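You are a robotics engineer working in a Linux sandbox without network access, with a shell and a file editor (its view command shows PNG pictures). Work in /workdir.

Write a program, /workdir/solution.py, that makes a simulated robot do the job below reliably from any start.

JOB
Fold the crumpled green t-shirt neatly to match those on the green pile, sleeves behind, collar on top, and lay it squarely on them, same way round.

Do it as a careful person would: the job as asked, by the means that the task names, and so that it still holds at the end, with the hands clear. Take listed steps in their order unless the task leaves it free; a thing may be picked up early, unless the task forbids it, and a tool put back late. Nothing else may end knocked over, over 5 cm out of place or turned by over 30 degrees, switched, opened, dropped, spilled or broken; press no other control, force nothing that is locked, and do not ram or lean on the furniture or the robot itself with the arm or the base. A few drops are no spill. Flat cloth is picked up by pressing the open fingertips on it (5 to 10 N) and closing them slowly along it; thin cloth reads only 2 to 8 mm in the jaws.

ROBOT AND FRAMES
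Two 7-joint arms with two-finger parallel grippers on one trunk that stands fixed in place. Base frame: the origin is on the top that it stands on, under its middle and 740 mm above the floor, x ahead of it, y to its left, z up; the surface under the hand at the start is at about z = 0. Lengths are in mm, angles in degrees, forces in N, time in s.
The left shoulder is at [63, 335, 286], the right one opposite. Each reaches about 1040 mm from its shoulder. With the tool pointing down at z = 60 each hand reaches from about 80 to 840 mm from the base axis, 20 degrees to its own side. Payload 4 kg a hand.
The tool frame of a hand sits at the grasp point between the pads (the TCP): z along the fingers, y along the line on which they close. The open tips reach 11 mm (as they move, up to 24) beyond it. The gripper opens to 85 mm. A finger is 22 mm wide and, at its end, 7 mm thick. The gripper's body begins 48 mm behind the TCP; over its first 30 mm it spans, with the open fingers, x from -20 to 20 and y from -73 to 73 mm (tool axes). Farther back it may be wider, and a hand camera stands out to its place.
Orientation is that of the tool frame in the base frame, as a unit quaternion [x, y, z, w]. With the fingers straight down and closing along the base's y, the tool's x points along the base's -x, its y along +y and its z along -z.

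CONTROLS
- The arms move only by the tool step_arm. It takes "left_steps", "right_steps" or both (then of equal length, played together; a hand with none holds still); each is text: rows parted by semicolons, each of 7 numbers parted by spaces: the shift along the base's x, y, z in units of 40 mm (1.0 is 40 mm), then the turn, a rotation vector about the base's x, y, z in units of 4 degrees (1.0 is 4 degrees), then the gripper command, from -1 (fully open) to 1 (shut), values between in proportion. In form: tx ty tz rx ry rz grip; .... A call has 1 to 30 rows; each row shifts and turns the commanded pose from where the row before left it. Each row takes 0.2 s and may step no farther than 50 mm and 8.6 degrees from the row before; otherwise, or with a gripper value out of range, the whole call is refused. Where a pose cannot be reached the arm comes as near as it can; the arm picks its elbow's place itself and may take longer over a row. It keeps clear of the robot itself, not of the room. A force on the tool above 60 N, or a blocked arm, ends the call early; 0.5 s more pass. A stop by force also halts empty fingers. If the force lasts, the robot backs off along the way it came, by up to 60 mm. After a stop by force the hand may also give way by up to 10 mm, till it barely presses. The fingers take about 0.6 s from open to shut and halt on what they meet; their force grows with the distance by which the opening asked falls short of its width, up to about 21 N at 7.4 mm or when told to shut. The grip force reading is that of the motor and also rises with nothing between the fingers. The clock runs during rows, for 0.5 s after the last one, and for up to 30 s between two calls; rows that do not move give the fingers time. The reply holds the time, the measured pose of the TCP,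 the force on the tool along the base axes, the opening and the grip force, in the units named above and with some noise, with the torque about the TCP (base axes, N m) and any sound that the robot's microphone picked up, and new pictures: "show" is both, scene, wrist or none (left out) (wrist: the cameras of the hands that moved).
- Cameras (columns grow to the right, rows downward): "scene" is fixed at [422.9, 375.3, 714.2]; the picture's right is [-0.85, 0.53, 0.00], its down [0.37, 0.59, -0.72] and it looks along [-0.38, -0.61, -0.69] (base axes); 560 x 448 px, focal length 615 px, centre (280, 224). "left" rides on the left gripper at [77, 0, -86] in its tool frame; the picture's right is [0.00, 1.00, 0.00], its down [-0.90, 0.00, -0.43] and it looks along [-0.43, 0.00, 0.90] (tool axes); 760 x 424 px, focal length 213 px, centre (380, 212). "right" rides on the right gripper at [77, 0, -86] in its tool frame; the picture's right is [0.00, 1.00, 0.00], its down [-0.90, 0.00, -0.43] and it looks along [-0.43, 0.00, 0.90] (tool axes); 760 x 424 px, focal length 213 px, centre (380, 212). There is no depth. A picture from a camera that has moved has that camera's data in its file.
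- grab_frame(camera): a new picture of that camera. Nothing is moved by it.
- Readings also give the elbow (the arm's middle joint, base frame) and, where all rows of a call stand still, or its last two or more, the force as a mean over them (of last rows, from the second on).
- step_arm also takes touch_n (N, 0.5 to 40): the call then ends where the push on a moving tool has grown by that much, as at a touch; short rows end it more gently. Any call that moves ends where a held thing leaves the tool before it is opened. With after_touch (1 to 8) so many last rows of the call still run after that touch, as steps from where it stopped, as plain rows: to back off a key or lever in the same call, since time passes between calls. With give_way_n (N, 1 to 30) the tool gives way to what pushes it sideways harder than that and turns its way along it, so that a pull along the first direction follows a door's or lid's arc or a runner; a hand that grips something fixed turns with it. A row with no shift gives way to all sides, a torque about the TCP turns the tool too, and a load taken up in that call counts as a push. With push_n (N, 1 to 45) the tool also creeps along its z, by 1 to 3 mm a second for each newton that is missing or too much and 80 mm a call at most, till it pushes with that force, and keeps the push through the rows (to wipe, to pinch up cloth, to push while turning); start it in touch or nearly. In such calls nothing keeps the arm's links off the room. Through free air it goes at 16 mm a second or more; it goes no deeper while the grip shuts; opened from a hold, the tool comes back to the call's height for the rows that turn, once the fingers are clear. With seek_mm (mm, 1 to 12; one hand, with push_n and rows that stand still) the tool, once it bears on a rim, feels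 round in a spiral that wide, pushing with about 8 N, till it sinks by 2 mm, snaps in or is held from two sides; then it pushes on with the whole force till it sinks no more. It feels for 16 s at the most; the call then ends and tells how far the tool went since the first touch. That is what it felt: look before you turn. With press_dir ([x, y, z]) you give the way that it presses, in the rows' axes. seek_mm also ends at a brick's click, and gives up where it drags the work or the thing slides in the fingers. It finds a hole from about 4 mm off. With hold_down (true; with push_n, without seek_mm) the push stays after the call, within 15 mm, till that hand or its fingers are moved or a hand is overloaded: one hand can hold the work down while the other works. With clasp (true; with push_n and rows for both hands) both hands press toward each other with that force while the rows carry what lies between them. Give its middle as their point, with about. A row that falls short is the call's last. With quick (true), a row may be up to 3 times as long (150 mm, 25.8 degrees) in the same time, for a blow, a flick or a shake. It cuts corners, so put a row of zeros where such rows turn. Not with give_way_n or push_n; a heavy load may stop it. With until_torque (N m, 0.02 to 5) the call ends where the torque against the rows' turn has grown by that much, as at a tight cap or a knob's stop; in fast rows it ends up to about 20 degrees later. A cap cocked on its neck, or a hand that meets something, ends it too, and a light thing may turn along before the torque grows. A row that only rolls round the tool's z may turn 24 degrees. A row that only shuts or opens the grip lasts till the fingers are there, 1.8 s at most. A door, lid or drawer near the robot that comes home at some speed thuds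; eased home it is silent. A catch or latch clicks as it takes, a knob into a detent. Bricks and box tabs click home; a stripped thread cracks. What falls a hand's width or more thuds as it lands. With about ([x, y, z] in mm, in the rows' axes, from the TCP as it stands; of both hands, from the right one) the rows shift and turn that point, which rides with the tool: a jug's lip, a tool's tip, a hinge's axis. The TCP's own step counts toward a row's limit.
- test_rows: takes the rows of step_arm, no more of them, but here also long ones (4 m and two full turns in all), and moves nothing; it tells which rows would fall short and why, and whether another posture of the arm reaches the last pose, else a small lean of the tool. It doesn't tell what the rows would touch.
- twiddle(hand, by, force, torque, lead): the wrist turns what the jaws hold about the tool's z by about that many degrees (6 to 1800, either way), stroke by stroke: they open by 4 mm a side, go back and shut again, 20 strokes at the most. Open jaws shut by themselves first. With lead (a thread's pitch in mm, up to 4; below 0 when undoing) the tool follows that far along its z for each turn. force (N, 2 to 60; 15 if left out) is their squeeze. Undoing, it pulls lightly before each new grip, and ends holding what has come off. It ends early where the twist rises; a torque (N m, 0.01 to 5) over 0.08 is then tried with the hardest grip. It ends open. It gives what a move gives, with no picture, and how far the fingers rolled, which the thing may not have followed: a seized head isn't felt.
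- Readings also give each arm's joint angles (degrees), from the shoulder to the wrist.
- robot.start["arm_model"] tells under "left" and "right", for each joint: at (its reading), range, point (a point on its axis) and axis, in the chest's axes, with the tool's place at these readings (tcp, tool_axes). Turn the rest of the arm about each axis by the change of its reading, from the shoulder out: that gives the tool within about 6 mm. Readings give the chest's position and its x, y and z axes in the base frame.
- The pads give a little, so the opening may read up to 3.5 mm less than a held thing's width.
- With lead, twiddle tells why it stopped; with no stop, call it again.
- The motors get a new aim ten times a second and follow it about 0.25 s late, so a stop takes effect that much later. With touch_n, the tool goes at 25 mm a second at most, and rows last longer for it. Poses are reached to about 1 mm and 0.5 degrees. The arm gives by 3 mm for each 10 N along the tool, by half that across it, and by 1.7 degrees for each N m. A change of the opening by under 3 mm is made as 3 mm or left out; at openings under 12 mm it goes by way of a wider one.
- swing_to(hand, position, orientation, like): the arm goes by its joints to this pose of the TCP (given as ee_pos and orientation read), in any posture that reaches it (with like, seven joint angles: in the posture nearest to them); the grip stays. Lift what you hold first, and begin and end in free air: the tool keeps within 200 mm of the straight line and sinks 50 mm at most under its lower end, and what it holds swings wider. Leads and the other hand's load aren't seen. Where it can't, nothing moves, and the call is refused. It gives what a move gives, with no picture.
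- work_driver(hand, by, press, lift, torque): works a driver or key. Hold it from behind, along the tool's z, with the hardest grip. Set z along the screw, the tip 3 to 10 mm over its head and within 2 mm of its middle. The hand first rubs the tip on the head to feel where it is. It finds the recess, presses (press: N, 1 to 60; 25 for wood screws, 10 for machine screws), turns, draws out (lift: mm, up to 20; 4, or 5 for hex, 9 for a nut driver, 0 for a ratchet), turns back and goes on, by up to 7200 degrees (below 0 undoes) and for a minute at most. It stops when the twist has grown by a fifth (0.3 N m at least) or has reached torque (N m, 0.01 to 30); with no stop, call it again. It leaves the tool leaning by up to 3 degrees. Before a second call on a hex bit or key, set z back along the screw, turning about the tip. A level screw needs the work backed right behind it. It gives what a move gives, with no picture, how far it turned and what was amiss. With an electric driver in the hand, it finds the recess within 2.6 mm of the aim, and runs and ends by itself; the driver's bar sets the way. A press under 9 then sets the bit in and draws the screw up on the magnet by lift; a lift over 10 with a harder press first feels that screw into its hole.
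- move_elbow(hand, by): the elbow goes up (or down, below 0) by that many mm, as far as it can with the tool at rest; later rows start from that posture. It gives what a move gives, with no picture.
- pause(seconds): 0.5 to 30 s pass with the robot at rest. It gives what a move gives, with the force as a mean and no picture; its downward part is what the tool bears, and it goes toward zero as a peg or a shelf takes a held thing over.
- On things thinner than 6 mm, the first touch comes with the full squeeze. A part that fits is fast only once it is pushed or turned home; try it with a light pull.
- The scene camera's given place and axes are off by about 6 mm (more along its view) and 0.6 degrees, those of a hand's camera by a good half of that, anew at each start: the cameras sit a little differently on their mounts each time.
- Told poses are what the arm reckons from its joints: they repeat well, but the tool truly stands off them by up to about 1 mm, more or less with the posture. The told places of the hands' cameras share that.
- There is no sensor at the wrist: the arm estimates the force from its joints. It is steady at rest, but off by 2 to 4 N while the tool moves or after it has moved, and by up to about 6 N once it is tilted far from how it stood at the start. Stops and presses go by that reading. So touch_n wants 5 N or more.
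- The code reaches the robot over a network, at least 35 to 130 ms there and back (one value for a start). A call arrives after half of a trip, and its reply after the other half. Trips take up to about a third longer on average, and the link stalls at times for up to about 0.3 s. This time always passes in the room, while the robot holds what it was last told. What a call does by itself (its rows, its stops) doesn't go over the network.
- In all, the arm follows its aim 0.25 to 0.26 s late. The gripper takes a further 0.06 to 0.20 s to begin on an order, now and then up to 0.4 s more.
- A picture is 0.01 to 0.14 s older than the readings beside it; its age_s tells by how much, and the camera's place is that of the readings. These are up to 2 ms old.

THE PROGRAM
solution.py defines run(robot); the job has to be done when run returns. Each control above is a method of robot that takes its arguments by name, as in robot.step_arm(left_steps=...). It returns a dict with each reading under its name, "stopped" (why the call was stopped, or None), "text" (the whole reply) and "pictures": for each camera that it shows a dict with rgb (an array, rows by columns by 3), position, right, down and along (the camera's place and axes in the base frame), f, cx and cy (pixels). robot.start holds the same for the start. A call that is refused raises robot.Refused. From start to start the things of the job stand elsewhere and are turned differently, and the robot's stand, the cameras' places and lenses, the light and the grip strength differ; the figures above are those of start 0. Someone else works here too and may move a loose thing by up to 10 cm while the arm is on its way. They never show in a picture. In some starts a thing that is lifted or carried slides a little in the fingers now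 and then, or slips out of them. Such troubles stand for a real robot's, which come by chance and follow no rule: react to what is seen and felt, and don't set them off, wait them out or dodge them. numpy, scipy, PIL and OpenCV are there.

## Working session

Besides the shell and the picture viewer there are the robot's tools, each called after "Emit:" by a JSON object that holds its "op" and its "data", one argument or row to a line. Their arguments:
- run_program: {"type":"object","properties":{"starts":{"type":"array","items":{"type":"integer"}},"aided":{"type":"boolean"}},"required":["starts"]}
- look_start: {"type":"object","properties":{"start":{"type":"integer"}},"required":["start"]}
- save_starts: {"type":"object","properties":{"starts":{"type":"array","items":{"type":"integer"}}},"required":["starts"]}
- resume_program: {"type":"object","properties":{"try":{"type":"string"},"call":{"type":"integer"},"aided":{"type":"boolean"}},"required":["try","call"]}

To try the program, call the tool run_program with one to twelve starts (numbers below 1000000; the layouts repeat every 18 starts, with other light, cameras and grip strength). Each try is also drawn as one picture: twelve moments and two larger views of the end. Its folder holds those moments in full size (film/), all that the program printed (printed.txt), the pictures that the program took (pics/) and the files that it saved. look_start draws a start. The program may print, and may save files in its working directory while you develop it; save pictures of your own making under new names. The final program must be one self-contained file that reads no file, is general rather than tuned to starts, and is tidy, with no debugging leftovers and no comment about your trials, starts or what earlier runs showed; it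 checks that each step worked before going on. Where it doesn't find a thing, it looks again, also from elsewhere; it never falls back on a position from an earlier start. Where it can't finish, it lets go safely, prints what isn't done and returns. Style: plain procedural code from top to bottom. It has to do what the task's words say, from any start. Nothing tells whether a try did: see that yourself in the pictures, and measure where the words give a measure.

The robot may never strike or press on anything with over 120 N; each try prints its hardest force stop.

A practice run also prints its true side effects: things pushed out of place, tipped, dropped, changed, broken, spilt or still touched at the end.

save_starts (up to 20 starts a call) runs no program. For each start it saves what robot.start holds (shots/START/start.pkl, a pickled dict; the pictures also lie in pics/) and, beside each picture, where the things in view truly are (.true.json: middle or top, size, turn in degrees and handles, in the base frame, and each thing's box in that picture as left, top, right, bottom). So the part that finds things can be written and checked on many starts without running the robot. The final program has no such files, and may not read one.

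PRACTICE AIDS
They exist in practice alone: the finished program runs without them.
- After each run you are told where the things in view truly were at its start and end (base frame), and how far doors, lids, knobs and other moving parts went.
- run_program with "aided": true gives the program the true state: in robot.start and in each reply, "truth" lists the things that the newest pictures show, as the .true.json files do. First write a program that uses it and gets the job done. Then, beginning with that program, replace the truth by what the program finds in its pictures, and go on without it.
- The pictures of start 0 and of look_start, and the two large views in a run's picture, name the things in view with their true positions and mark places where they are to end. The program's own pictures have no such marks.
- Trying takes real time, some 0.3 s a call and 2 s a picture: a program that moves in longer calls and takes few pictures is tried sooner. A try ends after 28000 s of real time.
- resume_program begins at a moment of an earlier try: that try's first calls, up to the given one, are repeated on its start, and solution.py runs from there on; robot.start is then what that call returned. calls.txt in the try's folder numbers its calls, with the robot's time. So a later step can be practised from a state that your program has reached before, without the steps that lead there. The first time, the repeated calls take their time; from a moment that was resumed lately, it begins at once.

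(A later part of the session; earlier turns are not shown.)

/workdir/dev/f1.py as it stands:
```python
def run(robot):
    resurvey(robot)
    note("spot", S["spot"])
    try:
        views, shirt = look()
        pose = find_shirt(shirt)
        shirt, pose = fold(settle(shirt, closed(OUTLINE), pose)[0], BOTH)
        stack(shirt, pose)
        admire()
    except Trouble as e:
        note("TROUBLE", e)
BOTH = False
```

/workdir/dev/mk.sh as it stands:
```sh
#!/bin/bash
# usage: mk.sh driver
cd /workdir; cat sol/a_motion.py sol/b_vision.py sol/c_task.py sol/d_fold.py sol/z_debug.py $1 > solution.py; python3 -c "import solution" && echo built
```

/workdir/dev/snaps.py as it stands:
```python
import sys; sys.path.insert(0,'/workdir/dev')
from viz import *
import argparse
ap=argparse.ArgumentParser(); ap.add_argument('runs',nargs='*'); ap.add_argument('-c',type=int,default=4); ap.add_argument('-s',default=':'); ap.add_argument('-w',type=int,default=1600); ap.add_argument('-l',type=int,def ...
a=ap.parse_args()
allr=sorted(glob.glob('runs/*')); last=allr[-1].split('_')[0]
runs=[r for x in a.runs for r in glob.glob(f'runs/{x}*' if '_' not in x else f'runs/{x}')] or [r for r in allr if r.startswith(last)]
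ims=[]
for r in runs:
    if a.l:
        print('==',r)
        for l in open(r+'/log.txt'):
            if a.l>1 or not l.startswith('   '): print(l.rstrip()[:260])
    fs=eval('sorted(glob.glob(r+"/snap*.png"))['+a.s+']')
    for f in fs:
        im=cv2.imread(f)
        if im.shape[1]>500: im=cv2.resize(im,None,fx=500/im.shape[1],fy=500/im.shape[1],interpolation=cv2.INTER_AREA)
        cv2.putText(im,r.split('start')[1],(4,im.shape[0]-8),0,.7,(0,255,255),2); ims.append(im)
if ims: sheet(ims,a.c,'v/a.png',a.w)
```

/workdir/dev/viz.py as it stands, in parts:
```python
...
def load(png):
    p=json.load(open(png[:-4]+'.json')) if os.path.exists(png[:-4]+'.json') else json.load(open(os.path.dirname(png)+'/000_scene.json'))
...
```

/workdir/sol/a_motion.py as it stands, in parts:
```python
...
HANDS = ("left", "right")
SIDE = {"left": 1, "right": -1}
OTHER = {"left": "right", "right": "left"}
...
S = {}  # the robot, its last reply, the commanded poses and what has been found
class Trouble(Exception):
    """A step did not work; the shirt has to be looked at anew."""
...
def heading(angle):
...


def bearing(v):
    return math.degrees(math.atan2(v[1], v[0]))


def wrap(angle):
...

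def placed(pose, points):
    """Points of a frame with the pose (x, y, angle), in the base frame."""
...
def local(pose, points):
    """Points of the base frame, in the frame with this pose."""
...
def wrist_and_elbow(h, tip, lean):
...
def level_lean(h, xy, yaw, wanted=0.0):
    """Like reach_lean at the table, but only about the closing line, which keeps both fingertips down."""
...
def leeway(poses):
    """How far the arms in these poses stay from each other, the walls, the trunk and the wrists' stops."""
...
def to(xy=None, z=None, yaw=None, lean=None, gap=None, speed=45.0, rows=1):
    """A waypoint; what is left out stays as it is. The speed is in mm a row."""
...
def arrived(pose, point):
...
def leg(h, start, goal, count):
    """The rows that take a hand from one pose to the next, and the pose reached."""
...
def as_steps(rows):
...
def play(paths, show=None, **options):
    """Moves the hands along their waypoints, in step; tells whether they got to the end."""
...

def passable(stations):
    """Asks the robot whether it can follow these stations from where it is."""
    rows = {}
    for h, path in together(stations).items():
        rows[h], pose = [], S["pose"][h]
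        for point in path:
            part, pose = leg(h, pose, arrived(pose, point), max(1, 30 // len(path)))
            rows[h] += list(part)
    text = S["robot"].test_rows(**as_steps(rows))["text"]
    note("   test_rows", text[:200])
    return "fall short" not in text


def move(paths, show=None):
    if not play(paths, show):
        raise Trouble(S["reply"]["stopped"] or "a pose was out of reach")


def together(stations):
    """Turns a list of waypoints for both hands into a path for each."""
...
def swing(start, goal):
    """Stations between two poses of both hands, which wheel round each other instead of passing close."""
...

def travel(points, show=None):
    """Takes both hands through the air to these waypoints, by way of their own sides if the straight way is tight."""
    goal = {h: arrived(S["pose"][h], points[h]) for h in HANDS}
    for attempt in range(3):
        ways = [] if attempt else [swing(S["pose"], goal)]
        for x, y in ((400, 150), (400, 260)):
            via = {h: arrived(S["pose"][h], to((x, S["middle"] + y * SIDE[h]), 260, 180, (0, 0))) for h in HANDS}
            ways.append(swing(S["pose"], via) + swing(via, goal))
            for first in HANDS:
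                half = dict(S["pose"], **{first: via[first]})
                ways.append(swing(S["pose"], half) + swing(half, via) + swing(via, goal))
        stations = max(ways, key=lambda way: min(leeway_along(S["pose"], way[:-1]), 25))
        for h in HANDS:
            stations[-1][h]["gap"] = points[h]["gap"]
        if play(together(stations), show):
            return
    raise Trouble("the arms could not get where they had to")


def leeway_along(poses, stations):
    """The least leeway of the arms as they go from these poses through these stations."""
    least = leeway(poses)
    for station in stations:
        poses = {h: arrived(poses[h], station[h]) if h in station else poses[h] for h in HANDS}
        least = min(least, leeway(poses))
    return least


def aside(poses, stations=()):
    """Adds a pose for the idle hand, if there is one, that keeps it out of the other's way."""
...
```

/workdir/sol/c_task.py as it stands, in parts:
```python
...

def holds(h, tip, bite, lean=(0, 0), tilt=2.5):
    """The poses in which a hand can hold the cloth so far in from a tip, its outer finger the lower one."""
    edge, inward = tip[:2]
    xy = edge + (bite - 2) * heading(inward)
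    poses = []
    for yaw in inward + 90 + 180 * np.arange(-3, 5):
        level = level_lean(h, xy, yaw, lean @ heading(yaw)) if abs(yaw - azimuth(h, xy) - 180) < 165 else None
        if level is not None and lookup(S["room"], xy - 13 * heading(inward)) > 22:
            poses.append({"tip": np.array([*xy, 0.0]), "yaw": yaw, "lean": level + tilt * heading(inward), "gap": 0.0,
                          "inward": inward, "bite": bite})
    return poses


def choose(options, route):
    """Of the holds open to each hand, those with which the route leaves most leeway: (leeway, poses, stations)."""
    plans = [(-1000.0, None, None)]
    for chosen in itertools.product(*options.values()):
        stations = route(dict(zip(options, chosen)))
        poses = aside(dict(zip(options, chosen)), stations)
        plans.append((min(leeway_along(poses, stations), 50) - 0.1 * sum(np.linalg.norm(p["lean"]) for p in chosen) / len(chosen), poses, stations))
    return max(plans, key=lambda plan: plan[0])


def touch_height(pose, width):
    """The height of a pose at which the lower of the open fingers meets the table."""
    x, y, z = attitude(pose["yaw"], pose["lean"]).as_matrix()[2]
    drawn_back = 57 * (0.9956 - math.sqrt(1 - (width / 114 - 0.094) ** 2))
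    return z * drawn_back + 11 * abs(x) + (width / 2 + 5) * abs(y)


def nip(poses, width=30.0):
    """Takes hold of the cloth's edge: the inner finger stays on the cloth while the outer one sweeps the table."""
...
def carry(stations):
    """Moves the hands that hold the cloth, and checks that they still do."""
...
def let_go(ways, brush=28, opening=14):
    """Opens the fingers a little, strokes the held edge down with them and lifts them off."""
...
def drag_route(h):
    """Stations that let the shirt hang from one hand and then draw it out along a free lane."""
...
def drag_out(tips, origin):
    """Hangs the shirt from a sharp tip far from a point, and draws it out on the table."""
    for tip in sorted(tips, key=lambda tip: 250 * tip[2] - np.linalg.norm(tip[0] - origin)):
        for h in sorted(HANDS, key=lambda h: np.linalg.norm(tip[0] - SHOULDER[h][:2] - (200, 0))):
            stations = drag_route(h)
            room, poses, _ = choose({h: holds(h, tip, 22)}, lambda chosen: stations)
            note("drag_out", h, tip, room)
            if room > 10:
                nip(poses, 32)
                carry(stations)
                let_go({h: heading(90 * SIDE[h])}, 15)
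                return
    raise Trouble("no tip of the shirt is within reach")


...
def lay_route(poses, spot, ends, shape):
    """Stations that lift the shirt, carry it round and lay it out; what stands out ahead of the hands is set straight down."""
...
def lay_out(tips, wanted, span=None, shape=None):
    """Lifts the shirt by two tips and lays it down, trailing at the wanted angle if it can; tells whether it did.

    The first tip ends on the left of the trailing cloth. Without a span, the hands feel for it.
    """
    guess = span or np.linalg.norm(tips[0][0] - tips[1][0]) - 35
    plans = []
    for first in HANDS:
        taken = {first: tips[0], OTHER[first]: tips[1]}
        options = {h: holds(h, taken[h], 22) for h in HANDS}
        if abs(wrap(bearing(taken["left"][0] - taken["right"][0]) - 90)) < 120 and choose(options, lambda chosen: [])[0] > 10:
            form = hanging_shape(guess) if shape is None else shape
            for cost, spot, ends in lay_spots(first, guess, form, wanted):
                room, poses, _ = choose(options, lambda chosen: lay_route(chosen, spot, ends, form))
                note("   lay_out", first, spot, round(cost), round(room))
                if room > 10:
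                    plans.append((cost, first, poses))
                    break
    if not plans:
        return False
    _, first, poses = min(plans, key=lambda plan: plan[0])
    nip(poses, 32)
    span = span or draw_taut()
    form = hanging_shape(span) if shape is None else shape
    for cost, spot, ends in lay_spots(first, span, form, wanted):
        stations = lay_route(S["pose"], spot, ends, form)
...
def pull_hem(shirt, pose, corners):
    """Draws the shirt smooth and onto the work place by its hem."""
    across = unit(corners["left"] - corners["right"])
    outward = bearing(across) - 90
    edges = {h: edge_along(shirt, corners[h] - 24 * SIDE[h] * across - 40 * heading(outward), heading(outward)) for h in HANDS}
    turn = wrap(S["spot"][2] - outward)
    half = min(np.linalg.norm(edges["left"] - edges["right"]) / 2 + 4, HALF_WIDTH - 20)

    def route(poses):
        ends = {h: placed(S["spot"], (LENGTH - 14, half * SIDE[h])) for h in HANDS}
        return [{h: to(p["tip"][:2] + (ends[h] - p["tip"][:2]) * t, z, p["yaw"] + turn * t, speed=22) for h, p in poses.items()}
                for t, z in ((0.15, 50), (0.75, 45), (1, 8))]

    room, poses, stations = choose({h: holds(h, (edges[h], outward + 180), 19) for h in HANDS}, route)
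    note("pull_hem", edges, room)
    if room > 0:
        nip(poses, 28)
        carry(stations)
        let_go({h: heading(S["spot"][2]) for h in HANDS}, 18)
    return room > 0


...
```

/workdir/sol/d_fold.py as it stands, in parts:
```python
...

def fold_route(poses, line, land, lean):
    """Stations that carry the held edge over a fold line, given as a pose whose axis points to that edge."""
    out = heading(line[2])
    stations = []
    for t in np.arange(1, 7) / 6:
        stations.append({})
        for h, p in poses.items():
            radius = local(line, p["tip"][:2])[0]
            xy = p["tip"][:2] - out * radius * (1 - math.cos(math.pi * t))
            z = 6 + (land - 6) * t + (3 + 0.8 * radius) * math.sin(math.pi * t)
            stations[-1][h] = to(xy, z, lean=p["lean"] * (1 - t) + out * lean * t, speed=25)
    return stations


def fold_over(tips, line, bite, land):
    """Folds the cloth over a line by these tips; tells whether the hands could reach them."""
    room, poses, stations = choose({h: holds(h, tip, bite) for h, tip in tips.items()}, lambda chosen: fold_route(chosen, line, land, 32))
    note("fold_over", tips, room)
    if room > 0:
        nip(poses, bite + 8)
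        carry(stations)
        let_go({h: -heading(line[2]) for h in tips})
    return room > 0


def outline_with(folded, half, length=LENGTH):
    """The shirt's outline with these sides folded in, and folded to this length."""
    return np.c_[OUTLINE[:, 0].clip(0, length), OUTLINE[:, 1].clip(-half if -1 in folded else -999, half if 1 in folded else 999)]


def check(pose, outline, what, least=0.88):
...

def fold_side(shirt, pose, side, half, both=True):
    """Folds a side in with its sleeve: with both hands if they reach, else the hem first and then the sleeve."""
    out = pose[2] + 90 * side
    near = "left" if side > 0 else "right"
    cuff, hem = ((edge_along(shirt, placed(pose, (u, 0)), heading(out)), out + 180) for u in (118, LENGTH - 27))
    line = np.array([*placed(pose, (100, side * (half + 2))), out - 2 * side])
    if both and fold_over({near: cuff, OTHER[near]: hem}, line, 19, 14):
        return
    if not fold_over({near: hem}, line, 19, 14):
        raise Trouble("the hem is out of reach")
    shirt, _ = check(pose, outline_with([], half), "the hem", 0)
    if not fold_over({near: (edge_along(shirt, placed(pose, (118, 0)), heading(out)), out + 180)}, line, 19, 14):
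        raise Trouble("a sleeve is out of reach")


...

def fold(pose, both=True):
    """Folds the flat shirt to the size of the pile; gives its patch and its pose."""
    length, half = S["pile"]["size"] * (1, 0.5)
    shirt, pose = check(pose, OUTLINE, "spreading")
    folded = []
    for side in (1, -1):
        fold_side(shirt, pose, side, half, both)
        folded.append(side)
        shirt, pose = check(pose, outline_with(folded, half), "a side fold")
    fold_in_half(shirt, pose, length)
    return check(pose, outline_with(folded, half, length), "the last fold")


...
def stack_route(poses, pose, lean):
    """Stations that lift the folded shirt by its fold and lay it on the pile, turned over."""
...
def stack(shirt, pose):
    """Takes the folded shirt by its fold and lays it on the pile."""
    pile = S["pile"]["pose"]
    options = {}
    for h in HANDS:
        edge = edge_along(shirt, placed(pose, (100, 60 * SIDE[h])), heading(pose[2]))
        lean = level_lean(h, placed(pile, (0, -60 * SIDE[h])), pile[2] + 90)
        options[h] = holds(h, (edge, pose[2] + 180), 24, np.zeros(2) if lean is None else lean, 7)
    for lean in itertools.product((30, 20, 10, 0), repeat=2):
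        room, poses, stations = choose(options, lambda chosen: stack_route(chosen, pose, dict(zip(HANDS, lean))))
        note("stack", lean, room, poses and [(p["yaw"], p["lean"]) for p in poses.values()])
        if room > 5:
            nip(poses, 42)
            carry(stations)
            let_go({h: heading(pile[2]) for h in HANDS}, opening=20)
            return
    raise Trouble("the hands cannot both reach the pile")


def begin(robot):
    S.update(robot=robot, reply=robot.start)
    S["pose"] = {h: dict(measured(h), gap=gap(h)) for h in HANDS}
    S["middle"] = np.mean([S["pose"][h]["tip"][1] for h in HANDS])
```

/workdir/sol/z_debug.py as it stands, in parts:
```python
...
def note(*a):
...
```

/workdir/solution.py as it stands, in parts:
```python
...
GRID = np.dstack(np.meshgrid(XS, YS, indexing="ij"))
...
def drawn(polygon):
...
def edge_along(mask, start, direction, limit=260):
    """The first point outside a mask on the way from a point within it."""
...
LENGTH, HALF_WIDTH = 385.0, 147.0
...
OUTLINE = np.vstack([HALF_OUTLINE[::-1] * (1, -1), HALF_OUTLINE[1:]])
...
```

View /workdir/v/a.png

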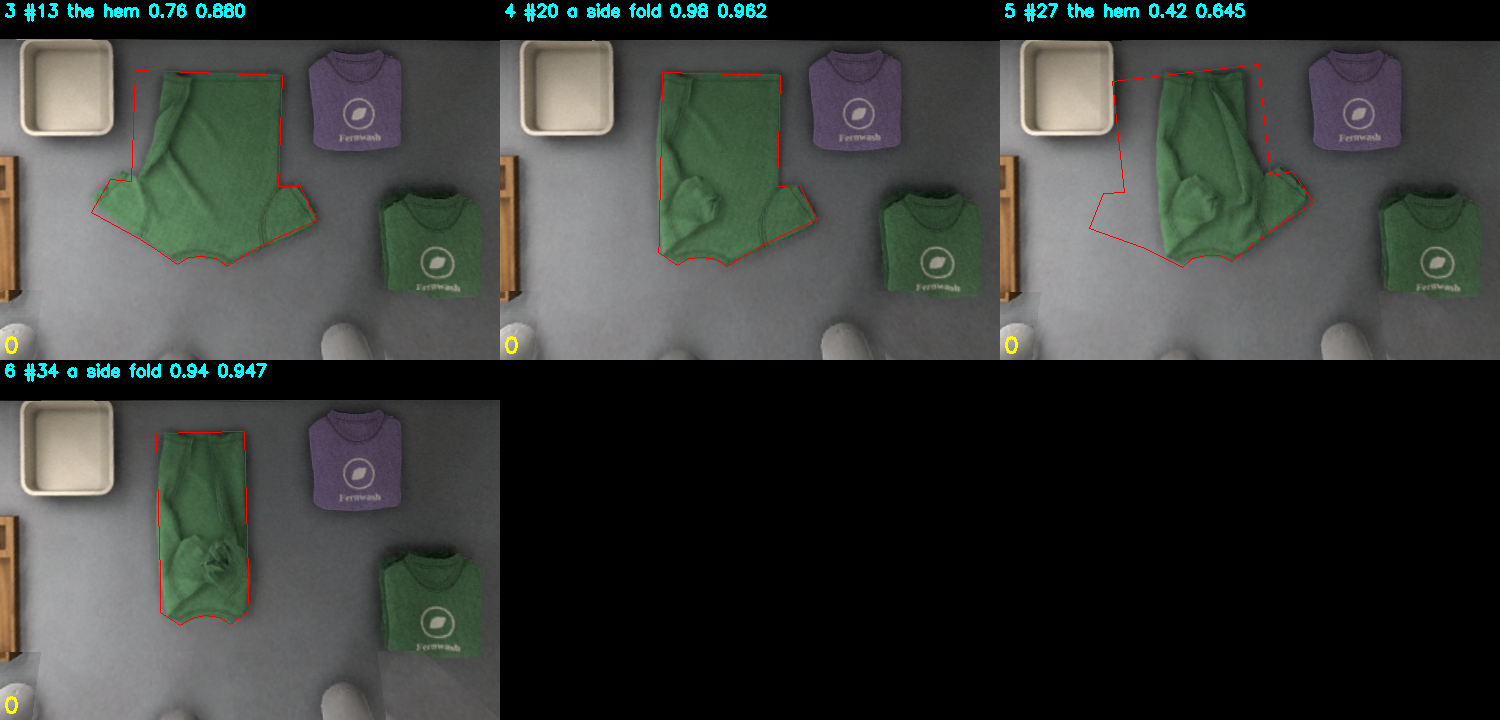

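```bash
cd /workdir; cat > dev/f5.py <<'E'
def run(robot):
    begin(robot)
    r=S["reply"]
    for h in HANDS:
        p=S["pose"][h]
        note(h, p, r[h+"_elbow"], r[h+"_joint angles"], np.round(wrist_and_elbow(h,p["tip"],p["lean"])))
    note(robot.start.get("arm_model"))
    note(r["text"])
    S["reply"]=robot.step_arm(left_steps="0 0 0 0 0 0 1",right_steps="0 0 0 0 0 0 1",show="both")
E
dev/mk.sh dev/f5.py
```

```text
built
```

Emit:
{"op": "resume_program", "data": {
  "try": "029_start0",
  "call": 78
}}

```text
start 0: the program ran to its end; ended at 236 s after 1 calls; force stops 0; side effects: tee is still touched; picture: runs/031_start0/film.png
truly, at the start (base frame, mm): green t-shirt middle [295.0, -144.0, 22.0], its own corners (two of the hem, then the upper outer ends) [[233.0, -182.0, 17.0], [240.0, -151.0, 2.0], [294.0, -173.0, 1.0], [255.0, -35.0, 1.0]], the middle of its top edge [331.0, -133.0, 4.0], 23% lying open; folded green t-shirt middle [284.0, -482.0, 51.0], turned -90.0 degrees; folded green t-shirt middle [279.0, -481.0, 30.0], turned -89.0 degrees; folded green t-shirt middle [285.0, -487.0, 10.0], turned -91.0 degrees; folded purple t-shirt middle [554.0, -346.0, 30.0], turned -89.0 degrees; folded purple t-shirt middle [560.0, -352.0, 10.0], turned -91.0 degrees; peg basket middle [575.0, 210.0, 25.0], turned -90.0 degrees
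truly, at the end (base frame, mm): green t-shirt middle [409.0, -71.0, 14.0], its own corners (two of the hem, then the upper outer ends) [[604.0, -27.0, 13.0], [598.0, -138.0, 58.0], [314.0, -150.0, 106.0], [313.0, -104.0, 21.0]], the middle of its top edge [233.0, -49.0, 2.0], 57% lying open; folded purple t-shirt middle [554.0, -346.0, 30.0], turned -89.0 degrees; folded purple t-shirt middle [560.0, -352.0, 10.0], turned -91.0 degrees; folded green t-shirt middle [284.0, -482.0, 51.0], turned -90.0 degrees; folded green t-shirt middle [279.0, -481.0, 30.0], turned -89.0 degrees; folded green t-shirt middle [285.0, -487.0, 10.0], turned -91.0 degrees
```

```bash
cd /workdir; cat runs/031_start0/log.txt | cut -c1-1500 | head -30; python3 -c "
import pickle
s=pickle.load(open('shots/0/start.pkl','rb')); print(s['arm_model']['left'])"
```

```text
left {'tip': array([ 581. , -130.4,   50.9]), 'yaw': 179.53653818318804, 'lean': array([  5.5, -16.5]), 'tilt': array([  5.5, -16.5]), 'gap': 2.4} [304.9, 84.9, 525.1] [46.0, 55.1, 19.9, 67.2, -35.2, 49.9, -14.9] [[550. -36. 370.]
 [334. 127. 531.]]
right {'tip': array([ 339. , -141.1,   98.2]), 'yaw': 179.07496209970412, 'lean': array([  0.1, -15.3]), 'tilt': array([  0.1, -15.3]), 'gap': 2.0} [188.2, -189.0, 661.0] [49.3, 26.9, 6.4, 113.1, 10.6, 51.2, -51.8] [[ 338.  -53.  420.]
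 [ 196. -197.  661.]]
{'left': {'at': [31.92, 26.93, -9.55, 61.52, 4.36, 91.8, 139.65], 'range': [[-175.0, 175.0], [-126.0, 126.0], [-175.0, 175.0], [2.0, 145.0], [-175.0, 175.0], [-117.0, 117.0], [-175.0, 175.0]], 'point': [[60.0, 330.0, -128.3], [62.8, 334.6, 0.0], [147.1, 289.6, 187.6], [223.8, 234.4, 375.6], [378.6, 94.8, 382.9], [459.2, 26.1, 386.3], [459.3, 26.0, 218.9]], 'axis': [[0.0, 0.0, -1.0], [0.5288, 0.8488, 0.0], [0.3844, -0.2395, 0.8915], [0.647, 0.7588, -0.0752], [0.7621, -0.6466, 0.0325], [0.6469, 0.7626, 0.0009], [0.0014, 0.0, -1.0]], 'slides': [False, False, False, False, False, False, False], 'tcp': [459.5, 26.0, 76.8], 'tool_axes': [[-1.0, -0.0007, -0.0014], [-0.0007, 1.0, 0.0], [0.0014, 0.0, -1.0]]}, 'right': {'at': [0.55, 18.54, 38.89, 88.53, -11.77, 77.03, -140.51], 'range': [[-175.0, 175.0], [-126.0, 126.0], [-175.0, 175.0], [2.0, 145.0], [-175.0, 175.0], [-117.0, 117.0], [-175.0, 175.0]], 'point': [[60.0, -330.0, -128.3], [60.1, -335.4, 0.0], [127.0, -341.1, 199.5], [197.6, -335.5, 397.7], [358.1, -459.8, 349.9], [437.9, -525.4, 326.3], [438.1, -525.5, 158.9]], 'axis': [[0.0, 0.0, 1.0], [-0.0096, 1.0, 0.0], [-0.3179, -0.0031, -0.9481], [0.5878, 0.784, -0.1996], [-0.7519, 0.6204, 0.223], [0.6363, 0.7714, -0.0008], [-0.0006, 0.0016, 1.0]], 'slides': [False, False, False, False, False, False, False], 'tcp': [438.2, -525.7, 16.8], 'tool_axes': [[-1.0, 0.0004, -0.0006], [0.0004, 1.0, -0.0016], [0.0006, -0.0016, -1.0]]}}
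t: 235.2
left_ee_pos: [578.7, -123.5, 74.3]
left_orientation: [0.989, -0.004, 0.048, 0.143]
left_wrist_force: [-1.9, 0.2, 0.5]
left_torque: [0.06, -0.39, 0.19]
left_finger_gap: 2.4
left_finger_force: 20.8
left_joint angles: [46.0, 55.1, 19.9, 67.2, -35.2, 49.9, -14.9]
left_elbow: [304.9, 84.9, 525.1]
right_ee_pos: [339.0, -134.6, 121.8]
right_orientation: [0.991, -0.008, 0.002, 0.133]
right_wrist_force: [-0.8, 0.0, 1.4]
right_torque: [0.21, -0.12, 0.11]
right_finger_gap: 2.0
right_finger_force: 20.9
right_joint angles: [49.3, 26.9, 6.4, 113.1, 10.6, 51.2, -51.8]
right_elbow: [188.2, -189.0, 661.0]
right hand out of reach, approached as far as the arm can: row 9 (row 9: the arm would meet the other arm; short by 14.0 mm and 1.0 degrees)
left joints allow a turn about the tool's z of: [240.0, -40.0]
right joints allow a turn about the tool's z of: [180.0, -280.0]
chest position: [0.2, 0.0, 285.8]
chest axes: [[1.0, 0.0001, 0.0], [-0.0001, 1.0, 0.0], [0.0, 0.0, 1.0]]
{'at': [31.92, 26.93, -9.55, 61.52, 4.36, 91.8, 139.65], 'range': [[-175.0, 175.0], [-126.0, 126.0], [-175.0, 175.0], [2.0, 145.0], [-175.0, 175.0], [-117.0, 117.0], [-175.0, 175.0]], 'point': [[60.0, 330.0, -128.3], [62.8, 334.6, 0.0], [147.1, 289.6, 187.6], [223.8, 234.4, 375.6], [378.6, 94.8, 382.9], [459.2, 26.1, 386.3], [459.3, 26.0, 218.9]], 'axis': [[0.0, 0.0, -1.0], [0.5288, 0.8488, 0.0], [0.3844, -0.2395, 0.8915], [0.647, 0.7588, -0.0752], [0.7621, -0.6466, 0.0325], [0.6469, 0.7626, 0.0009], [0.0014, 0.0, -1.0]], 'slides': [False, False, False, False, False, False, False], 'tcp': [459.5, 26.0, 76.8], 'tool_axes': [[-1.0, -0.0007, -0.0014], [-0.0007, 1.0, 0.0], [0.0014, 0.0, -1.0]]}
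```

```bash
cd /workdir; python3 - <<'E'
s=open('sol/a_motion.py').read()
a=s.index('def passable(');b=s.index('def move(')
s=s[:a]+'''def passable(stations):
    """Asks the robot whether it can follow these stations from where it is."""
    rows = {}
    for h in HANDS:
        rows[h], pose = [], S["pose"][h]
        for station in stations[:30]:
            part, pose = leg(h, pose, arrived(pose, station.get(h, to())), max(1, 30 // len(stations)))
            rows[h] += list(part)
    try:
        text = S["robot"].test_rows(**as_steps(rows))["text"]
    except S["robot"].Refused as e:
        note("REFUSED", e)
        return True
    if "fall short" in text: note("test_rows", len(stations), text[:260].replace("\\n", " "))
    return "fall short" not in text


'''+s[b:]
a=s.index('def travel(');b=s.index('def leeway_along')
s=s[:a]+'''def way_to(goal, straight=True):
    """Stations through the air to these poses, by way of each hand's own side if the straight way is tight."""
    def ways():
        if straight:
            yield swing(S["pose"], goal)
        for y in (150, 260):
            via = {h: arrived(S["pose"][h], to((400, S["middle"] + y * SIDE[h]), 260, 180, (0, 0))) for h in HANDS}
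            for half in (via, dict(S["pose"], left=via["left"]), dict(S["pose"], right=via["right"])):
                yield swing(S["pose"], half) + (swing(half, via) if half is not via else []) + swing(via, goal)

    wanted, tried = min(25, leeway(S["pose"]) - 3, leeway(goal) - 3), []
    for way in ways():
        tried.append((leeway_along(S["pose"], way), way))
        if tried[-1][0] >= wanted:
            break
    return max(tried, key=lambda item: item[0])[1]


def travel(points, show=None):
    """Takes both hands through the air to these waypoints."""
    goal = {h: arrived(S["pose"][h], points[h]) for h in HANDS}
    for attempt in range(3):
        stations = way_to(goal, attempt == 0)
        for h in HANDS:
            stations[-1][h]["gap"] = points[h]["gap"]
        if play(together(stations), show):
            return
    raise Trouble("the arms could not get where they had to")


'''+s[b:]
open('sol/a_motion.py','w').write(s)

s=open('sol/c_task.py').read()
a=s.index('def choose(');b=s.index('def touch_height')
s=s[:a]+'''def choose(options, route, variants=(None,)):
    """Of the holds open to each hand and the variants of a route, the best that the arms can do: (poses, stations)."""
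    plans = []
    for chosen in itertools.product(*options.values()):
        held = dict(zip(options, chosen))
        if leeway(aside(held)) > 10:
            for rank, variant in enumerate(variants):
                stations = route(held, variant)
                poses = aside(held, stations)
                room = leeway_along(poses, stations)
                awkward = np.mean([0.2 * np.linalg.norm(p["lean"]) + p["cost"] for p in chosen])
                if room > 10:
                    plans.append((8 * rank + awkward - min(room, 45), poses, stations))
                if room > 45:
                    break
    for cost, poses, stations in sorted(plans, key=lambda plan: plan[0])[:8]:
        above = {h: arrived(p, to(z=max(110, p["tip"][2]))) for h, p in poses.items()}
        if passable(way_to(above) + [{h: to(z=p["tip"][2]) for h, p in poses.items()}] + stations):
            note("   chosen", len(plans), round(cost), round(leeway_along(poses, stations)), [(round(p["yaw"]), p["lean"]) for p in poses.values()])
            return poses, stations
    note("   no plan", len(plans), [len(o) for o in options.values()])
    return None


'''+s[b:]
s=s.replace('def holds(h, tip, bite, lean=(0, 0), tilt=2.5):','def holds(h, tip, bite, lean=(0, 0), tilt=2.5, cost=0.0):').replace('''"inward": inward, "bite": bite})''','''"inward": inward, "bite": bite, "cost": cost})''')
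s=s.replace('''            stations = drag_route(h)
            room, poses, _ = choose({h: holds(h, tip, 22)}, lambda chosen: stations)
            note("drag_out", h, tip, room)
            if room > 10:
                nip(poses, 32)
                carry(stations)
''','''            plan = choose({h: holds(h, tip, 22)}, lambda held, stations: stations, [drag_route(h)])
            note("drag_out", h, tip, bool(plan))
            if plan:
                nip(plan[0], 32)
                carry(plan[1])
''')
s=s.replace('''        if abs(wrap(bearing(taken["left"][0] - taken["right"][0]) - 90)) < 120 and choose(options, lambda chosen: [])[0] > 10:
''','''        if abs(wrap(bearing(taken["left"][0] - taken["right"][0]) - 90)) < 120 and choose(options, lambda held, _: []):
''')
s=s.replace('''                room, poses, _ = choose(options, lambda chosen: lay_route(chosen, spot, ends, form))
                note("   lay_out", first, spot, round(cost), round(room))
                if room > 10:
                    plans.append((cost, first, poses))
''','''                plan = choose(options, lambda held, _: lay_route(held, spot, ends, form))
                note("   lay_out", first, spot, round(cost), bool(plan))
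                if plan:
                    plans.append((cost, first, plan[0]))
''')
s=s.replace("    def route(poses):\n","    def route(poses, _):\n")
s=s.replace('''    room, poses, stations = choose({h: holds(h, (edges[h], outward + 180), 19) for h in HANDS}, route)
    note("pull_hem", edges, room)
    if room > 0:
        nip(poses, 28)
        carry(stations)
        let_go({h: heading(S["spot"][2]) for h in HANDS}, 18)
    return room > 0
''','''    plan = choose({h: holds(h, (edges[h], outward + 180), 19) for h in HANDS}, route)
    note("pull_hem", edges, bool(plan))
    if plan:
        nip(plan[0], 28)
        carry(plan[1])
        let_go({h: heading(S["spot"][2]) for h in HANDS}, 18)
    return bool(plan)
''')
open('sol/c_task.py','w').write(s)

s=open('sol/d_fold.py').read()
a=s.index('def fold_route(');b=s.index('def outline_with')
s=s[:a]+'''def fold_route(poses, line, land, lean):
    """Stations that carry the held edge over a fold line, given as a pose whose axis points to that edge.

    The hands tip over with the cloth: early where that takes an arm toward its own side, else late.
    """
    out = heading(line[2])
    stations = []
    for t in np.arange(1, 7) / 6:
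        stations.append({})
        for h, p in poses.items():
            radius = local(line, p["tip"][:2])[0]
            xy = p["tip"][:2] - out * radius * (1 - math.cos(math.pi * t))
            z = 6 + (land - 6) * t + (3 + 0.8 * radius) * math.sin(math.pi * t)
            share = t ** (2.5 ** (out[1] * SIDE[h]))
            yaw = p["yaw"] + 2 * t * wrap(line[2] + 180 - p["inward"])
            stations[-1][h] = to(xy, z, yaw, p["lean"] * (1 - share) + (p["wanted"] + out * lean) * share, speed=25)
    return stations


def fold_over(options, line, land):
    """Folds the cloth over a line with the best of these holds."""
    plan = choose(options, lambda held, lean: fold_route(held, line, land, lean), (32, 22, 12))
    if not plan:
        raise Trouble("the hands cannot reach the edge that is to be folded")
    nip(plan[0], plan[0]["left"]["bite"] + 8)
    carry(plan[1])
    let_go({h: -heading(line[2]) for h in HANDS})


'''+s[b:]
a=s.index('def fold_side(');b=s.index('def fold(')
s=s[:a]+'''def fold_side(shirt, pose, side, half):
    """Folds a side in: the hand on that side takes the cuff, the other one reaches across for the hem."""
    out = pose[2] + 90 * side
    near = "left" if side > 0 else "right"
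    cuff, hem = (edge_along(shirt, placed(pose, (u, 0)), heading(out)) for u in (118, LENGTH - 27))
    options = {near: [hold for lean in (0, 15) for hold in holds(near, (cuff, out + 180), 19, lean * heading(pose[2]))],
               OTHER[near]: [hold for skew in (0, 15, 30) for hold in holds(OTHER[near], (hem, out + 180 + side * skew), 19, cost=skew)]}
    fold_over(options, np.array([*placed(pose, (100, side * (half + 2))), out - 2 * side]), 14)


def fold_in_half(shirt, pose, length):
    """Lays the hem just behind the collar."""
    options = {}
    for h in HANDS:
        hem = edge_along(shirt, placed(pose, (300, 60 * SIDE[h])), heading(pose[2]))
        options[h] = [hold for lean in (10, 20) for hold in holds(h, (hem, pose[2] + 180), 22, lean * heading(pose[2] - 90 * SIDE[h]))]
    fold_over(options, np.array([*placed(pose, (length + 3, 0)), pose[2]]), 22)


'''+s[b:]
s=s.replace("def fold(pose, both=True):","def fold(pose):").replace("side, half, both)","side, half)")
a=s.index('    for lean in itertools.product((30');b=s.index('def begin')
s=s[:a]+'''    leans = [dict(zip(HANDS, pair)) for pair in ((30, 30), (15, 30), (30, 15), (0, 30), (30, 0), (0, 0))]
    plan = choose(options, lambda held, lean: stack_route(held, pose, lean), leans)
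    if not plan:
        raise Trouble("the hands cannot both reach the pile")
    nip(plan[0], 42)
    carry(plan[1])
    let_go({h: heading(pile[2]) for h in HANDS}, opening=20)


'''+s[b:]
open('sol/d_fold.py','w').write(s)
s=open('sol/c_task.py').read()
s=s.replace('''"inward": inward, "bite": bite, "cost": cost})''','''"inward": inward, "bite": bite, "wanted": np.asarray(lean, float), "cost": cost})''')
open('sol/c_task.py','w').write(s)
E
sed -i 's/, BOTH)/)/' dev/f1.py; dev/mk.sh dev/f1.py
cat > dev/t5.py <<'E'
import sys,time; sys.path.insert(0,'/workdir')
import solution as M
from solution import *
M.note=lambda *a: print(*a)
M.passable=lambda st: True
for nm in ("nip","carry","let_go"): setattr(M,nm,lambda *a,**k: None)
np.set_printoptions(precision=0,suppress=True)
for gy,gx in ((-632,284),(-582,334),(-482,284),(-482,334),(-382,334),(-282,284)):
    yc=gy+420
    S["walls"]=np.minimum(680+gx-284-GRID[...,0],GRID[...,1]-(gy-203)); S["room"]=S["walls"]; S["middle"]=yc
    S["pile"]={"pose":np.array([gx,gy,180.]),"size":np.array([197,177.]),"top":60}
    pose=np.array([225.+(gx-284)/4,yc,0])
    print("==",gy,gx)
    def rest():
        S["pose"]={h:{"tip":np.array([430,yc+150*SIDE[h],400.]),"yaw":180.,"lean":np.zeros(2),"tilt":np.zeros(2),"gap":85.} for h in HANDS}
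    for name,f in (("+",lambda:fold_side(drawn(placed(pose,OUTLINE)),pose,1,88)),("-",lambda:fold_side(drawn(placed(pose,OUTLINE)),pose,-1,88)),("B",lambda:fold_in_half(drawn(placed(pose,outline_with([1,-1],88))),pose,197)),("T",lambda:stack(drawn(placed(pose,outline_with([1,-1],88,197))),pose))):
        rest(); t=time.time(); print(name,end="")
        try: f()
        except Trouble as e: print(e)
E
time python3 dev/t5.py
```

```text
built
== -632 284
+   no plan 0 [4, 4]
the hands cannot reach the edge that is to be folded
-   chosen 10 -10 22 [(180, array([0., 2.])), (-15, array([39., -8.]))]
B   chosen 6 -27 39 [(90, array([ -3., -20.])), (90, array([-2., 20.]))]
T   chosen 2 -15 57 [(90, array([ -7., -48.])), (90, array([-7.,  0.]))]
== -582 334
+   chosen 24 -29 37 [(180, array([-0., -2.])), (180, array([-0., -2.]))]
-   chosen 18 -33 44 [(180, array([6., 2.])), (165, array([30., -5.]))]
B   chosen 30 -27 39 [(90, array([ -3., -20.])), (90, array([-2., 20.]))]
T   chosen 4 -32 48 [(90, array([ -7., -40.])), (90, array([-7.,  0.]))]
== -482 284
+   chosen 12 -19 19 [(0, array([-0., -2.])), (360, array([-0., -2.]))]
-   chosen 18 -26 28 [(180, array([5., 2.])), (0, array([13.,  2.]))]
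B   chosen 21 -14 16 [(270, array([ -3., -10.])), (90, array([-2., 10.]))]
T   chosen 3 -2 13 [(90, array([ -7., -18.])), (90, array([-7.,  0.]))]
== -482 334
+   chosen 46 -44 48 [(180, array([-0., -2.])), (180, array([-0., -2.]))]
-   chosen 26 -43 52 [(180, array([0., 2.])), (180, array([15.,  2.]))]
B   chosen 22 -15 17 [(270, array([ -3., -10.])), (90, array([-2., 10.]))]
T   chosen 3 -9 20 [(90, array([ -7., -21.])), (90, array([-7.,  0.]))]
== -382 334
+   chosen 26 -44 52 [(180, array([-0., -2.])), (180, array([11., -3.]))]
-   chosen 45 -44 48 [(180, array([0., 2.])), (180, array([0., 2.]))]
B   chosen 24 -17 19 [(270, array([ -3., -10.])), (90, array([-2., 10.]))]
T   no plan 0 [2, 2]
the hands cannot both reach the pile
== -282 284
+   chosen 12 -11 15 [(180, array([ 3., -3.])), (360, array([32., -3.]))]
-   chosen 10 -12 13 [(180, array([0., 2.])), (0, array([0., 2.]))]
B   chosen 22 -18 30 [(270, array([ -3., -20.])), (270, array([-2., 20.]))]
T   no plan 0 [2, 2]
the hands cannot both reach the pile
real	0m5.920s
user	0m6.095s
sys	0m0.028s
```

```bash
cd /workdir; python3 - <<'E'
s=open('sol/c_task.py').read()
s=s.replace('''def choose(options, route, variants=(None,)):
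    """Of the holds open to each hand and the variants of a route, the best that the arms can do: (poses, stations)."""
    plans = []
    for chosen in itertools.product(*options.values()):
        held = dict(zip(options, chosen))
''','''def combined(options):
    """Every way to pick one of its holds for each hand."""
    return [dict(zip(options, chosen)) for chosen in itertools.product(*options.values())]


def choose(choices, route, variants=(None,)):
    """Of these holds and the variants of a route, the best that the arms can do: (poses, stations), or None."""
    plans = []
    for held in choices:
''').replace('for p in chosen])\n                if room > 10','for p in held.values()])\n                if room > 10').replace('[len(o) for o in options.values()]','len(choices)')
s=s.replace("choose({h: holds(h, tip, 22)}, ","choose(combined({h: holds(h, tip, 22)}), ")
s=s.replace("options = {h: holds(h, taken[h], 22) for h in HANDS}","options = combined({h: holds(h, taken[h], 22) for h in HANDS})")
s=s.replace("choose({h: holds(h, (edges[h], outward + 180), 19) for h in HANDS}, route)","choose(combined({h: holds(h, (edges[h], outward + 180), 19) for h in HANDS}), route)")
open('sol/c_task.py','w').write(s)
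s=open('sol/d_fold.py').read()
a=s.index('def fold_side(');b=s.index('def fold_in_half(')
s=s[:a]+'''def fold_side(shirt, pose, side, half):
    """Folds a side in, one hand at the cuff and one at the hem."""
    out = pose[2] + 90 * side
    cuff, hem = (edge_along(shirt, placed(pose, (u, 0)), heading(out)) for u in (118, LENGTH - 27))
    choices = []
    for h, k in OTHER.items():
        choices += combined({h: [hold for lean in (0, 15) for hold in holds(h, (cuff, out + 180), 19, lean * heading(pose[2]))],
                             k: [hold for skew in (0, 15, 30) for hold in holds(k, (hem, out + 180 + side * skew), 19, cost=skew)]})
    fold_over(choices, np.array([*placed(pose, (100, side * (half + 2))), out - 2 * side]), 14)


'''+s[b:]
s=s.replace("fold_over(options, np.array","fold_over(combined(options), np.array").replace("def fold_over(options,","def fold_over(choices,").replace("plan = choose(options, lambda held, lean: fold_route","plan = choose(choices, lambda held, lean: fold_route").replace("plan = choose(options, lambda held, lean: stack","plan = choose(combined(options), lambda held, lean: stack")
s=s.replace('''        lean = level_lean(h, placed(pile, (0, -60 * SIDE[h])), pile[2] + 90)
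        options[h] = holds(h, (edge, pose[2] + 180), 24, np.zeros(2) if lean is None else lean, 7)
''','''        leans = [level_lean(h, placed(pile, (0, -60 * SIDE[h])), pile[2] + 90, SIDE[h] * lean) for lean in (0, 12, 24)]
        options[h] = [hold for lean in leans if lean is not None for hold in holds(h, (edge, pose[2] + 180), 24, lean, 7)]
''')
open('sol/d_fold.py','w').write(s)
E
dev/mk.sh dev/f1.py; sed -i 's/680+gx-284/690+gx-284/' dev/t5.py; time python3 dev/t5.py
```

```text
built
== -632 284
+   chosen 34 -23 23 [(180, array([-0., -2.])), (0, array([-0., -2.]))]
-   chosen 18 -10 22 [(180, array([0., 2.])), (-15, array([39., -8.]))]
B   chosen 5 -33 49 [(90, array([ -3., -20.])), (90, array([-2., 20.]))]
T   chosen 15 -15 57 [(90, array([ -7., -48.])), (90, array([-7.,  0.]))]
== -582 334
+   chosen 66 -43 58 [(180, array([15., -3.])), (180, array([-0., -2.]))]
-   chosen 12 -34 46 [(180, array([6., 2.])), (165, array([30., -5.]))]
B   chosen 30 -27 39 [(90, array([ -3., -20.])), (90, array([-2., 20.]))]
T   chosen 30 -32 48 [(90, array([ -7., -40.])), (90, array([-7.,  0.]))]
== -482 284
+   chosen 72 -20 20 [(180, array([-0., -2.])), (180, array([-0., -2.]))]
-   chosen 42 -26 28 [(180, array([5., 2.])), (0, array([13.,  2.]))]
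B   chosen 21 -14 16 [(270, array([ -3., -10.])), (90, array([-2., 10.]))]
T   chosen 18 -15 26 [(90, array([ -7., -24.])), (90, array([-7.,  0.]))]
== -482 334
+   chosen 78 -44 54 [(180, array([-0., -2.])), (180, array([-0., -2.]))]
-   chosen 36 -43 61 [(180, array([0., 2.])), (180, array([15.,  2.]))]
B   chosen 22 -15 17 [(270, array([ -3., -10.])), (90, array([-2., 10.]))]
T   chosen 18 -20 31 [(90, array([ -7., -21.])), (90, array([-7., 12.]))]
== -382 334
+   chosen 54 -44 45 [(180, array([-0., -2.])), (180, array([-0., -2.]))]
-   chosen 69 -44 56 [(180, array([0., 2.])), (180, array([0., 2.]))]
B   chosen 24 -17 19 [(270, array([ -3., -10.])), (90, array([-2., 10.]))]
T   chosen 21 -17 20 [(90, array([ -7., -24.])), (90, array([-7.,  0.]))]
== -282 284
+   chosen 24 -11 15 [(180, array([ 3., -3.])), (180, array([32., -3.]))]
-   chosen 66 -20 20 [(0, array([0., 2.])), (180, array([0., 2.]))]
B   chosen 22 -18 30 [(270, array([ -3., -20.])), (270, array([-2., 20.]))]
T   no plan 0 36
the hands cannot both reach the pile
real	0m26.670s
user	0m26.825s
sys	0m0.044s
```

```bash
cd /workdir; sed -i 's/level_lean(h, placed(pile, (0, -60 \* SIDE\[h\]))/level_lean(h, placed(pile, (75, -60 * SIDE[h]))/' sol/d_fold.py; dev/mk.sh dev/f1.py; sed -i 's/for name,f in (\(.*\)):$/for name,f in [x for x in (\1) if x[0] in sys.argv[1]]:/' dev/t5.py; python3 dev/t5.py T
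```

```text
built
== -632 284
T   chosen 15 -16 57 [(90, array([ -7., -42.])), (90, array([-7.,  0.]))]
== -582 334
T   chosen 21 -33 48 [(90, array([ -7., -34.])), (90, array([-7.,  0.]))]
== -482 284
T   chosen 12 -15 26 [(90, array([ -7., -24.])), (90, array([-7.,  1.]))]
== -482 334
T   chosen 16 -20 31 [(90, array([ -7., -16.])), (90, array([-7., 12.]))]
== -382 334
T   chosen 24 -17 20 [(90, array([ -7., -12.])), (90, array([-7., 11.]))]
== -282 284
T   no plan 0 36
the hands cannot both reach the pile
```

Emit:
{"op": "resume_program", "data": {
  "try": "027_start0",
  "call": 60,
  "aided": true
}}

```text
start 0: the program ran to its end; ended at 291 s after 37 calls; force stops 0; side effects: tee is still touched; picture: runs/032_start0/film.png
truly, at the start (base frame, mm): green t-shirt middle [295.0, -144.0, 22.0], its own corners (two of the hem, then the upper outer ends) [[233.0, -182.0, 17.0], [240.0, -151.0, 2.0], [294.0, -173.0, 1.0], [255.0, -35.0, 1.0]], the middle of its top edge [331.0, -133.0, 4.0], 23% lying open; folded green t-shirt middle [284.0, -482.0, 51.0], turned -90.0 degrees; folded green t-shirt middle [279.0, -481.0, 30.0], turned -89.0 degrees; folded green t-shirt middle [285.0, -487.0, 10.0], turned -91.0 degrees; folded purple t-shirt middle [554.0, -346.0, 30.0], turned -89.0 degrees; folded purple t-shirt middle [560.0, -352.0, 10.0], turned -91.0 degrees; peg basket middle [575.0, 210.0, 25.0], turned -90.0 degrees
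truly, at the end (base frame, mm): green t-shirt middle [390.0, -487.0, 154.0], its own corners (two of the hem, then the upper outer ends) [[382.0, -413.0, 59.0], [375.0, -570.0, 74.0], [382.0, -474.0, 110.0], [399.0, -521.0, 112.0]], the middle of its top edge [414.0, -482.0, 50.0], 11% lying open; folded green t-shirt middle [284.0, -482.0, 51.0], turned -90.0 degrees; folded green t-shirt middle [279.0, -481.0, 30.0], turned -89.0 degrees; folded green t-shirt middle [285.0, -487.0, 10.0], turned -91.0 degrees; folded purple t-shirt middle [554.0, -346.0, 30.0], turned -89.0 degrees; folded purple t-shirt middle [560.0, -352.0, 10.0], turned -91.0 degrees
```

```bash
cd /workdir; python3 dev/snaps.py -l 2 -c 3 -s 2: -w 1500 | cut -c1-200 | grep -v "^   #" | tail -n +9 
```

```text
CHECK spreading [223.3 -52.   -0.7] 0.99 0.955 50:-141/153 110:-221/229 180:-144/140 250:-143/139 310:-144/140 370:-148/138 u 4/390
   chosen 96 -26 27 [(179, array([-0. , -2.5])), (179, array([-0. , -2.5]))]
   truth [[601, -22, 15], [608, -199, 10], [315, -270, 5], [311, -100, 23]] neck [232.0, -47.0, 2.0] open 0.74 top 27.0
CHECK a side fold [226.5 -54.   -1. ] 0.98 0.944 50:-139/87 110:-216/86 180:-139/85 250:-138/84 310:-139/86 370:-142/83 u 2/388
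   chosen 48 -28 29 [(179, array([0. , 2.5])), (179, array([11. ,  2.3]))]
   truth [[602, -23, 15], [602, -91, 14], [316, -37, 22], [312, -97, 18]] neck [233.0, -48.0, 2.0] open 0.53 top 28.0
CHECK a side fold [226.9 -56.2   0.1] 0.96 0.942 50:-88/88 110:-88/86 180:-86/82 250:-86/82 310:-84/82 370:-84/76 u 5/387
   chosen 20 -14 16 [(270, array([ -2.5, -10. ])), (90, array([-2.5, 10. ]))]
   truth [[238, -27, 5], [238, -92, 6], [319, -35, 18], [315, -98, 14]] neck [237.0, -49.0, 2.0] open 0.28 top 34.0
CHECK the last fold [228.1 -55.1  -0.5] 0.96 0.953 50:-88/88 110:-88/88 180:-83/85 u 7/196
   chosen 12 -12 23 [(90, array([ -7.2, -23.9])), (90, array([-7. ,  0.1]))]
SHORT {'left': array([ 209., -426.,   75.]), 'right': array([ 213., -546.,   75.])} ['the right upper arm leant on something, up to 43 N', 'hardest press of base, trunk or arm so far: 35 N', 'stops so
TROUBLE stopped in row 5 (right hand): the arm was blocked (upper arm on something outside); the commanded pose is now the measured one
```

View /workdir/v/a.png

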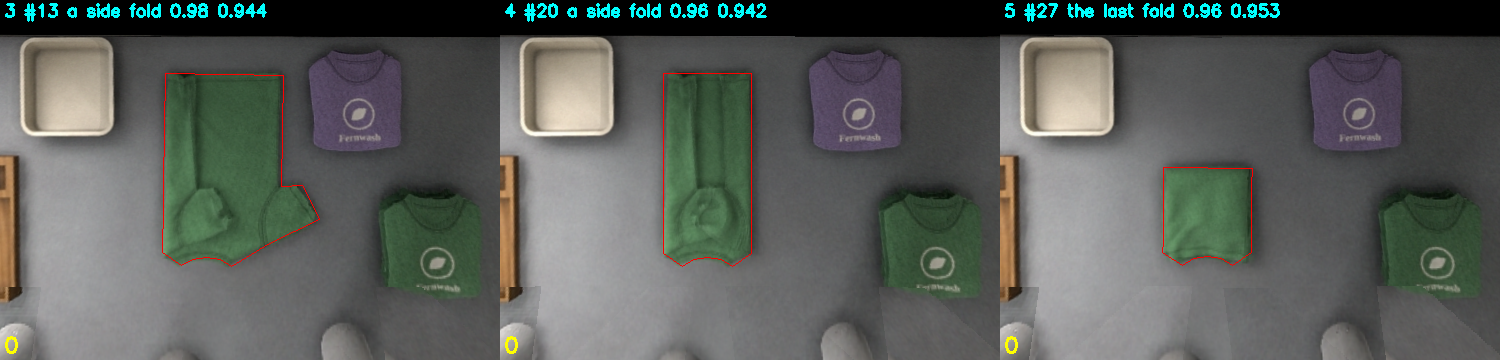

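```bash
cd /workdir; tail -9 runs/032_start0/log.txt | cut -c1-330; tail -3 runs/032_start0/calls.txt; dev/mk.sh dev/f5.py
```

```text
   chosen 12 -12 23 [(90, array([ -7.2, -23.9])), (90, array([-7. ,  0.1]))]
   #28 [223s t=277.4] l [421.   4. 110.] y89 l[ -7. -24.] g41.6 F[-2. -1.  1.] j3 14 j7 98 | r [ 423. -116.  111.] y89 l[-7.  0.] g42.0 F[0. 1. 2.] j3 134 j7 -142 |
   #29 [225s t=278.4] l [421.   4.  30.] y89 l[ -7. -24.] g41.6 F[-1. -0.  2.] j3 9 j7 109 | r [ 422. -115.   30.] y90 l[-7.  0.] g42.0 F[-0. -1.  1.] j3 132 j7 -152 |
   #30 [233s t=280.2] l [421.   4.   7.] y89 l[ -7. -24.] g42.0 F[-1.  0.  4.] j3 8 j7 112 | r [ 423. -115.    3.] y90 l[-7.  0.] g42.8 F[-0.  0.  9.] j3 132 j7 -156 |
   #31 [254s t=283.3] l [402.   4.  21.] y90 l[ -7. -24.] g4.4 F[-1. -0.  2.] j3 7 j7 111 | r [ 404. -116.   16.] y89 l[-7.  0.] g3.6 F[-0.  1. -2.] j3 130 j7 -158 |
   #32 [286s t=289.9] l [ 395. -421.  274.] y91 l[ -1. -36.] g4.4 F[-1. -1.  1.] j3 10 j7 39 | r [ 398. -541.  274.] y91 l[-7. -0.] g3.6 F[0. 2. 2.] j3 86 j7 -103 |
   #33 [293s t=291.4] l [ 390. -421.  241.] y92 l[ -2. -34.] g4.4 F[-3. -2.  0.] j3 10 j7 39 | r [ 394. -540.  240.] y92 l[-7. -0.] g3.6 F[-1.  0.  1.] j3 87 j7 -105 |
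SHORT {'left': array([ 209., -426.,   75.]), 'right': array([ 213., -546.,   75.])} ['the right upper arm leant on something, up to 43 N', 'hardest press of base, trunk or arm so far: 35 N', 'stops so far: 1', 'stopped in row 5 (right hand): the arm was blocked (upper arm on something outside); the commanded pose is now the meas
TROUBLE stopped in row 5 (right hand): the arm was blocked (upper arm on something outside); the commanded pose is now the measured one
95 283.3 s step_arm
96 289.9 s step_arm
97 291.4 s step_arm
built
```

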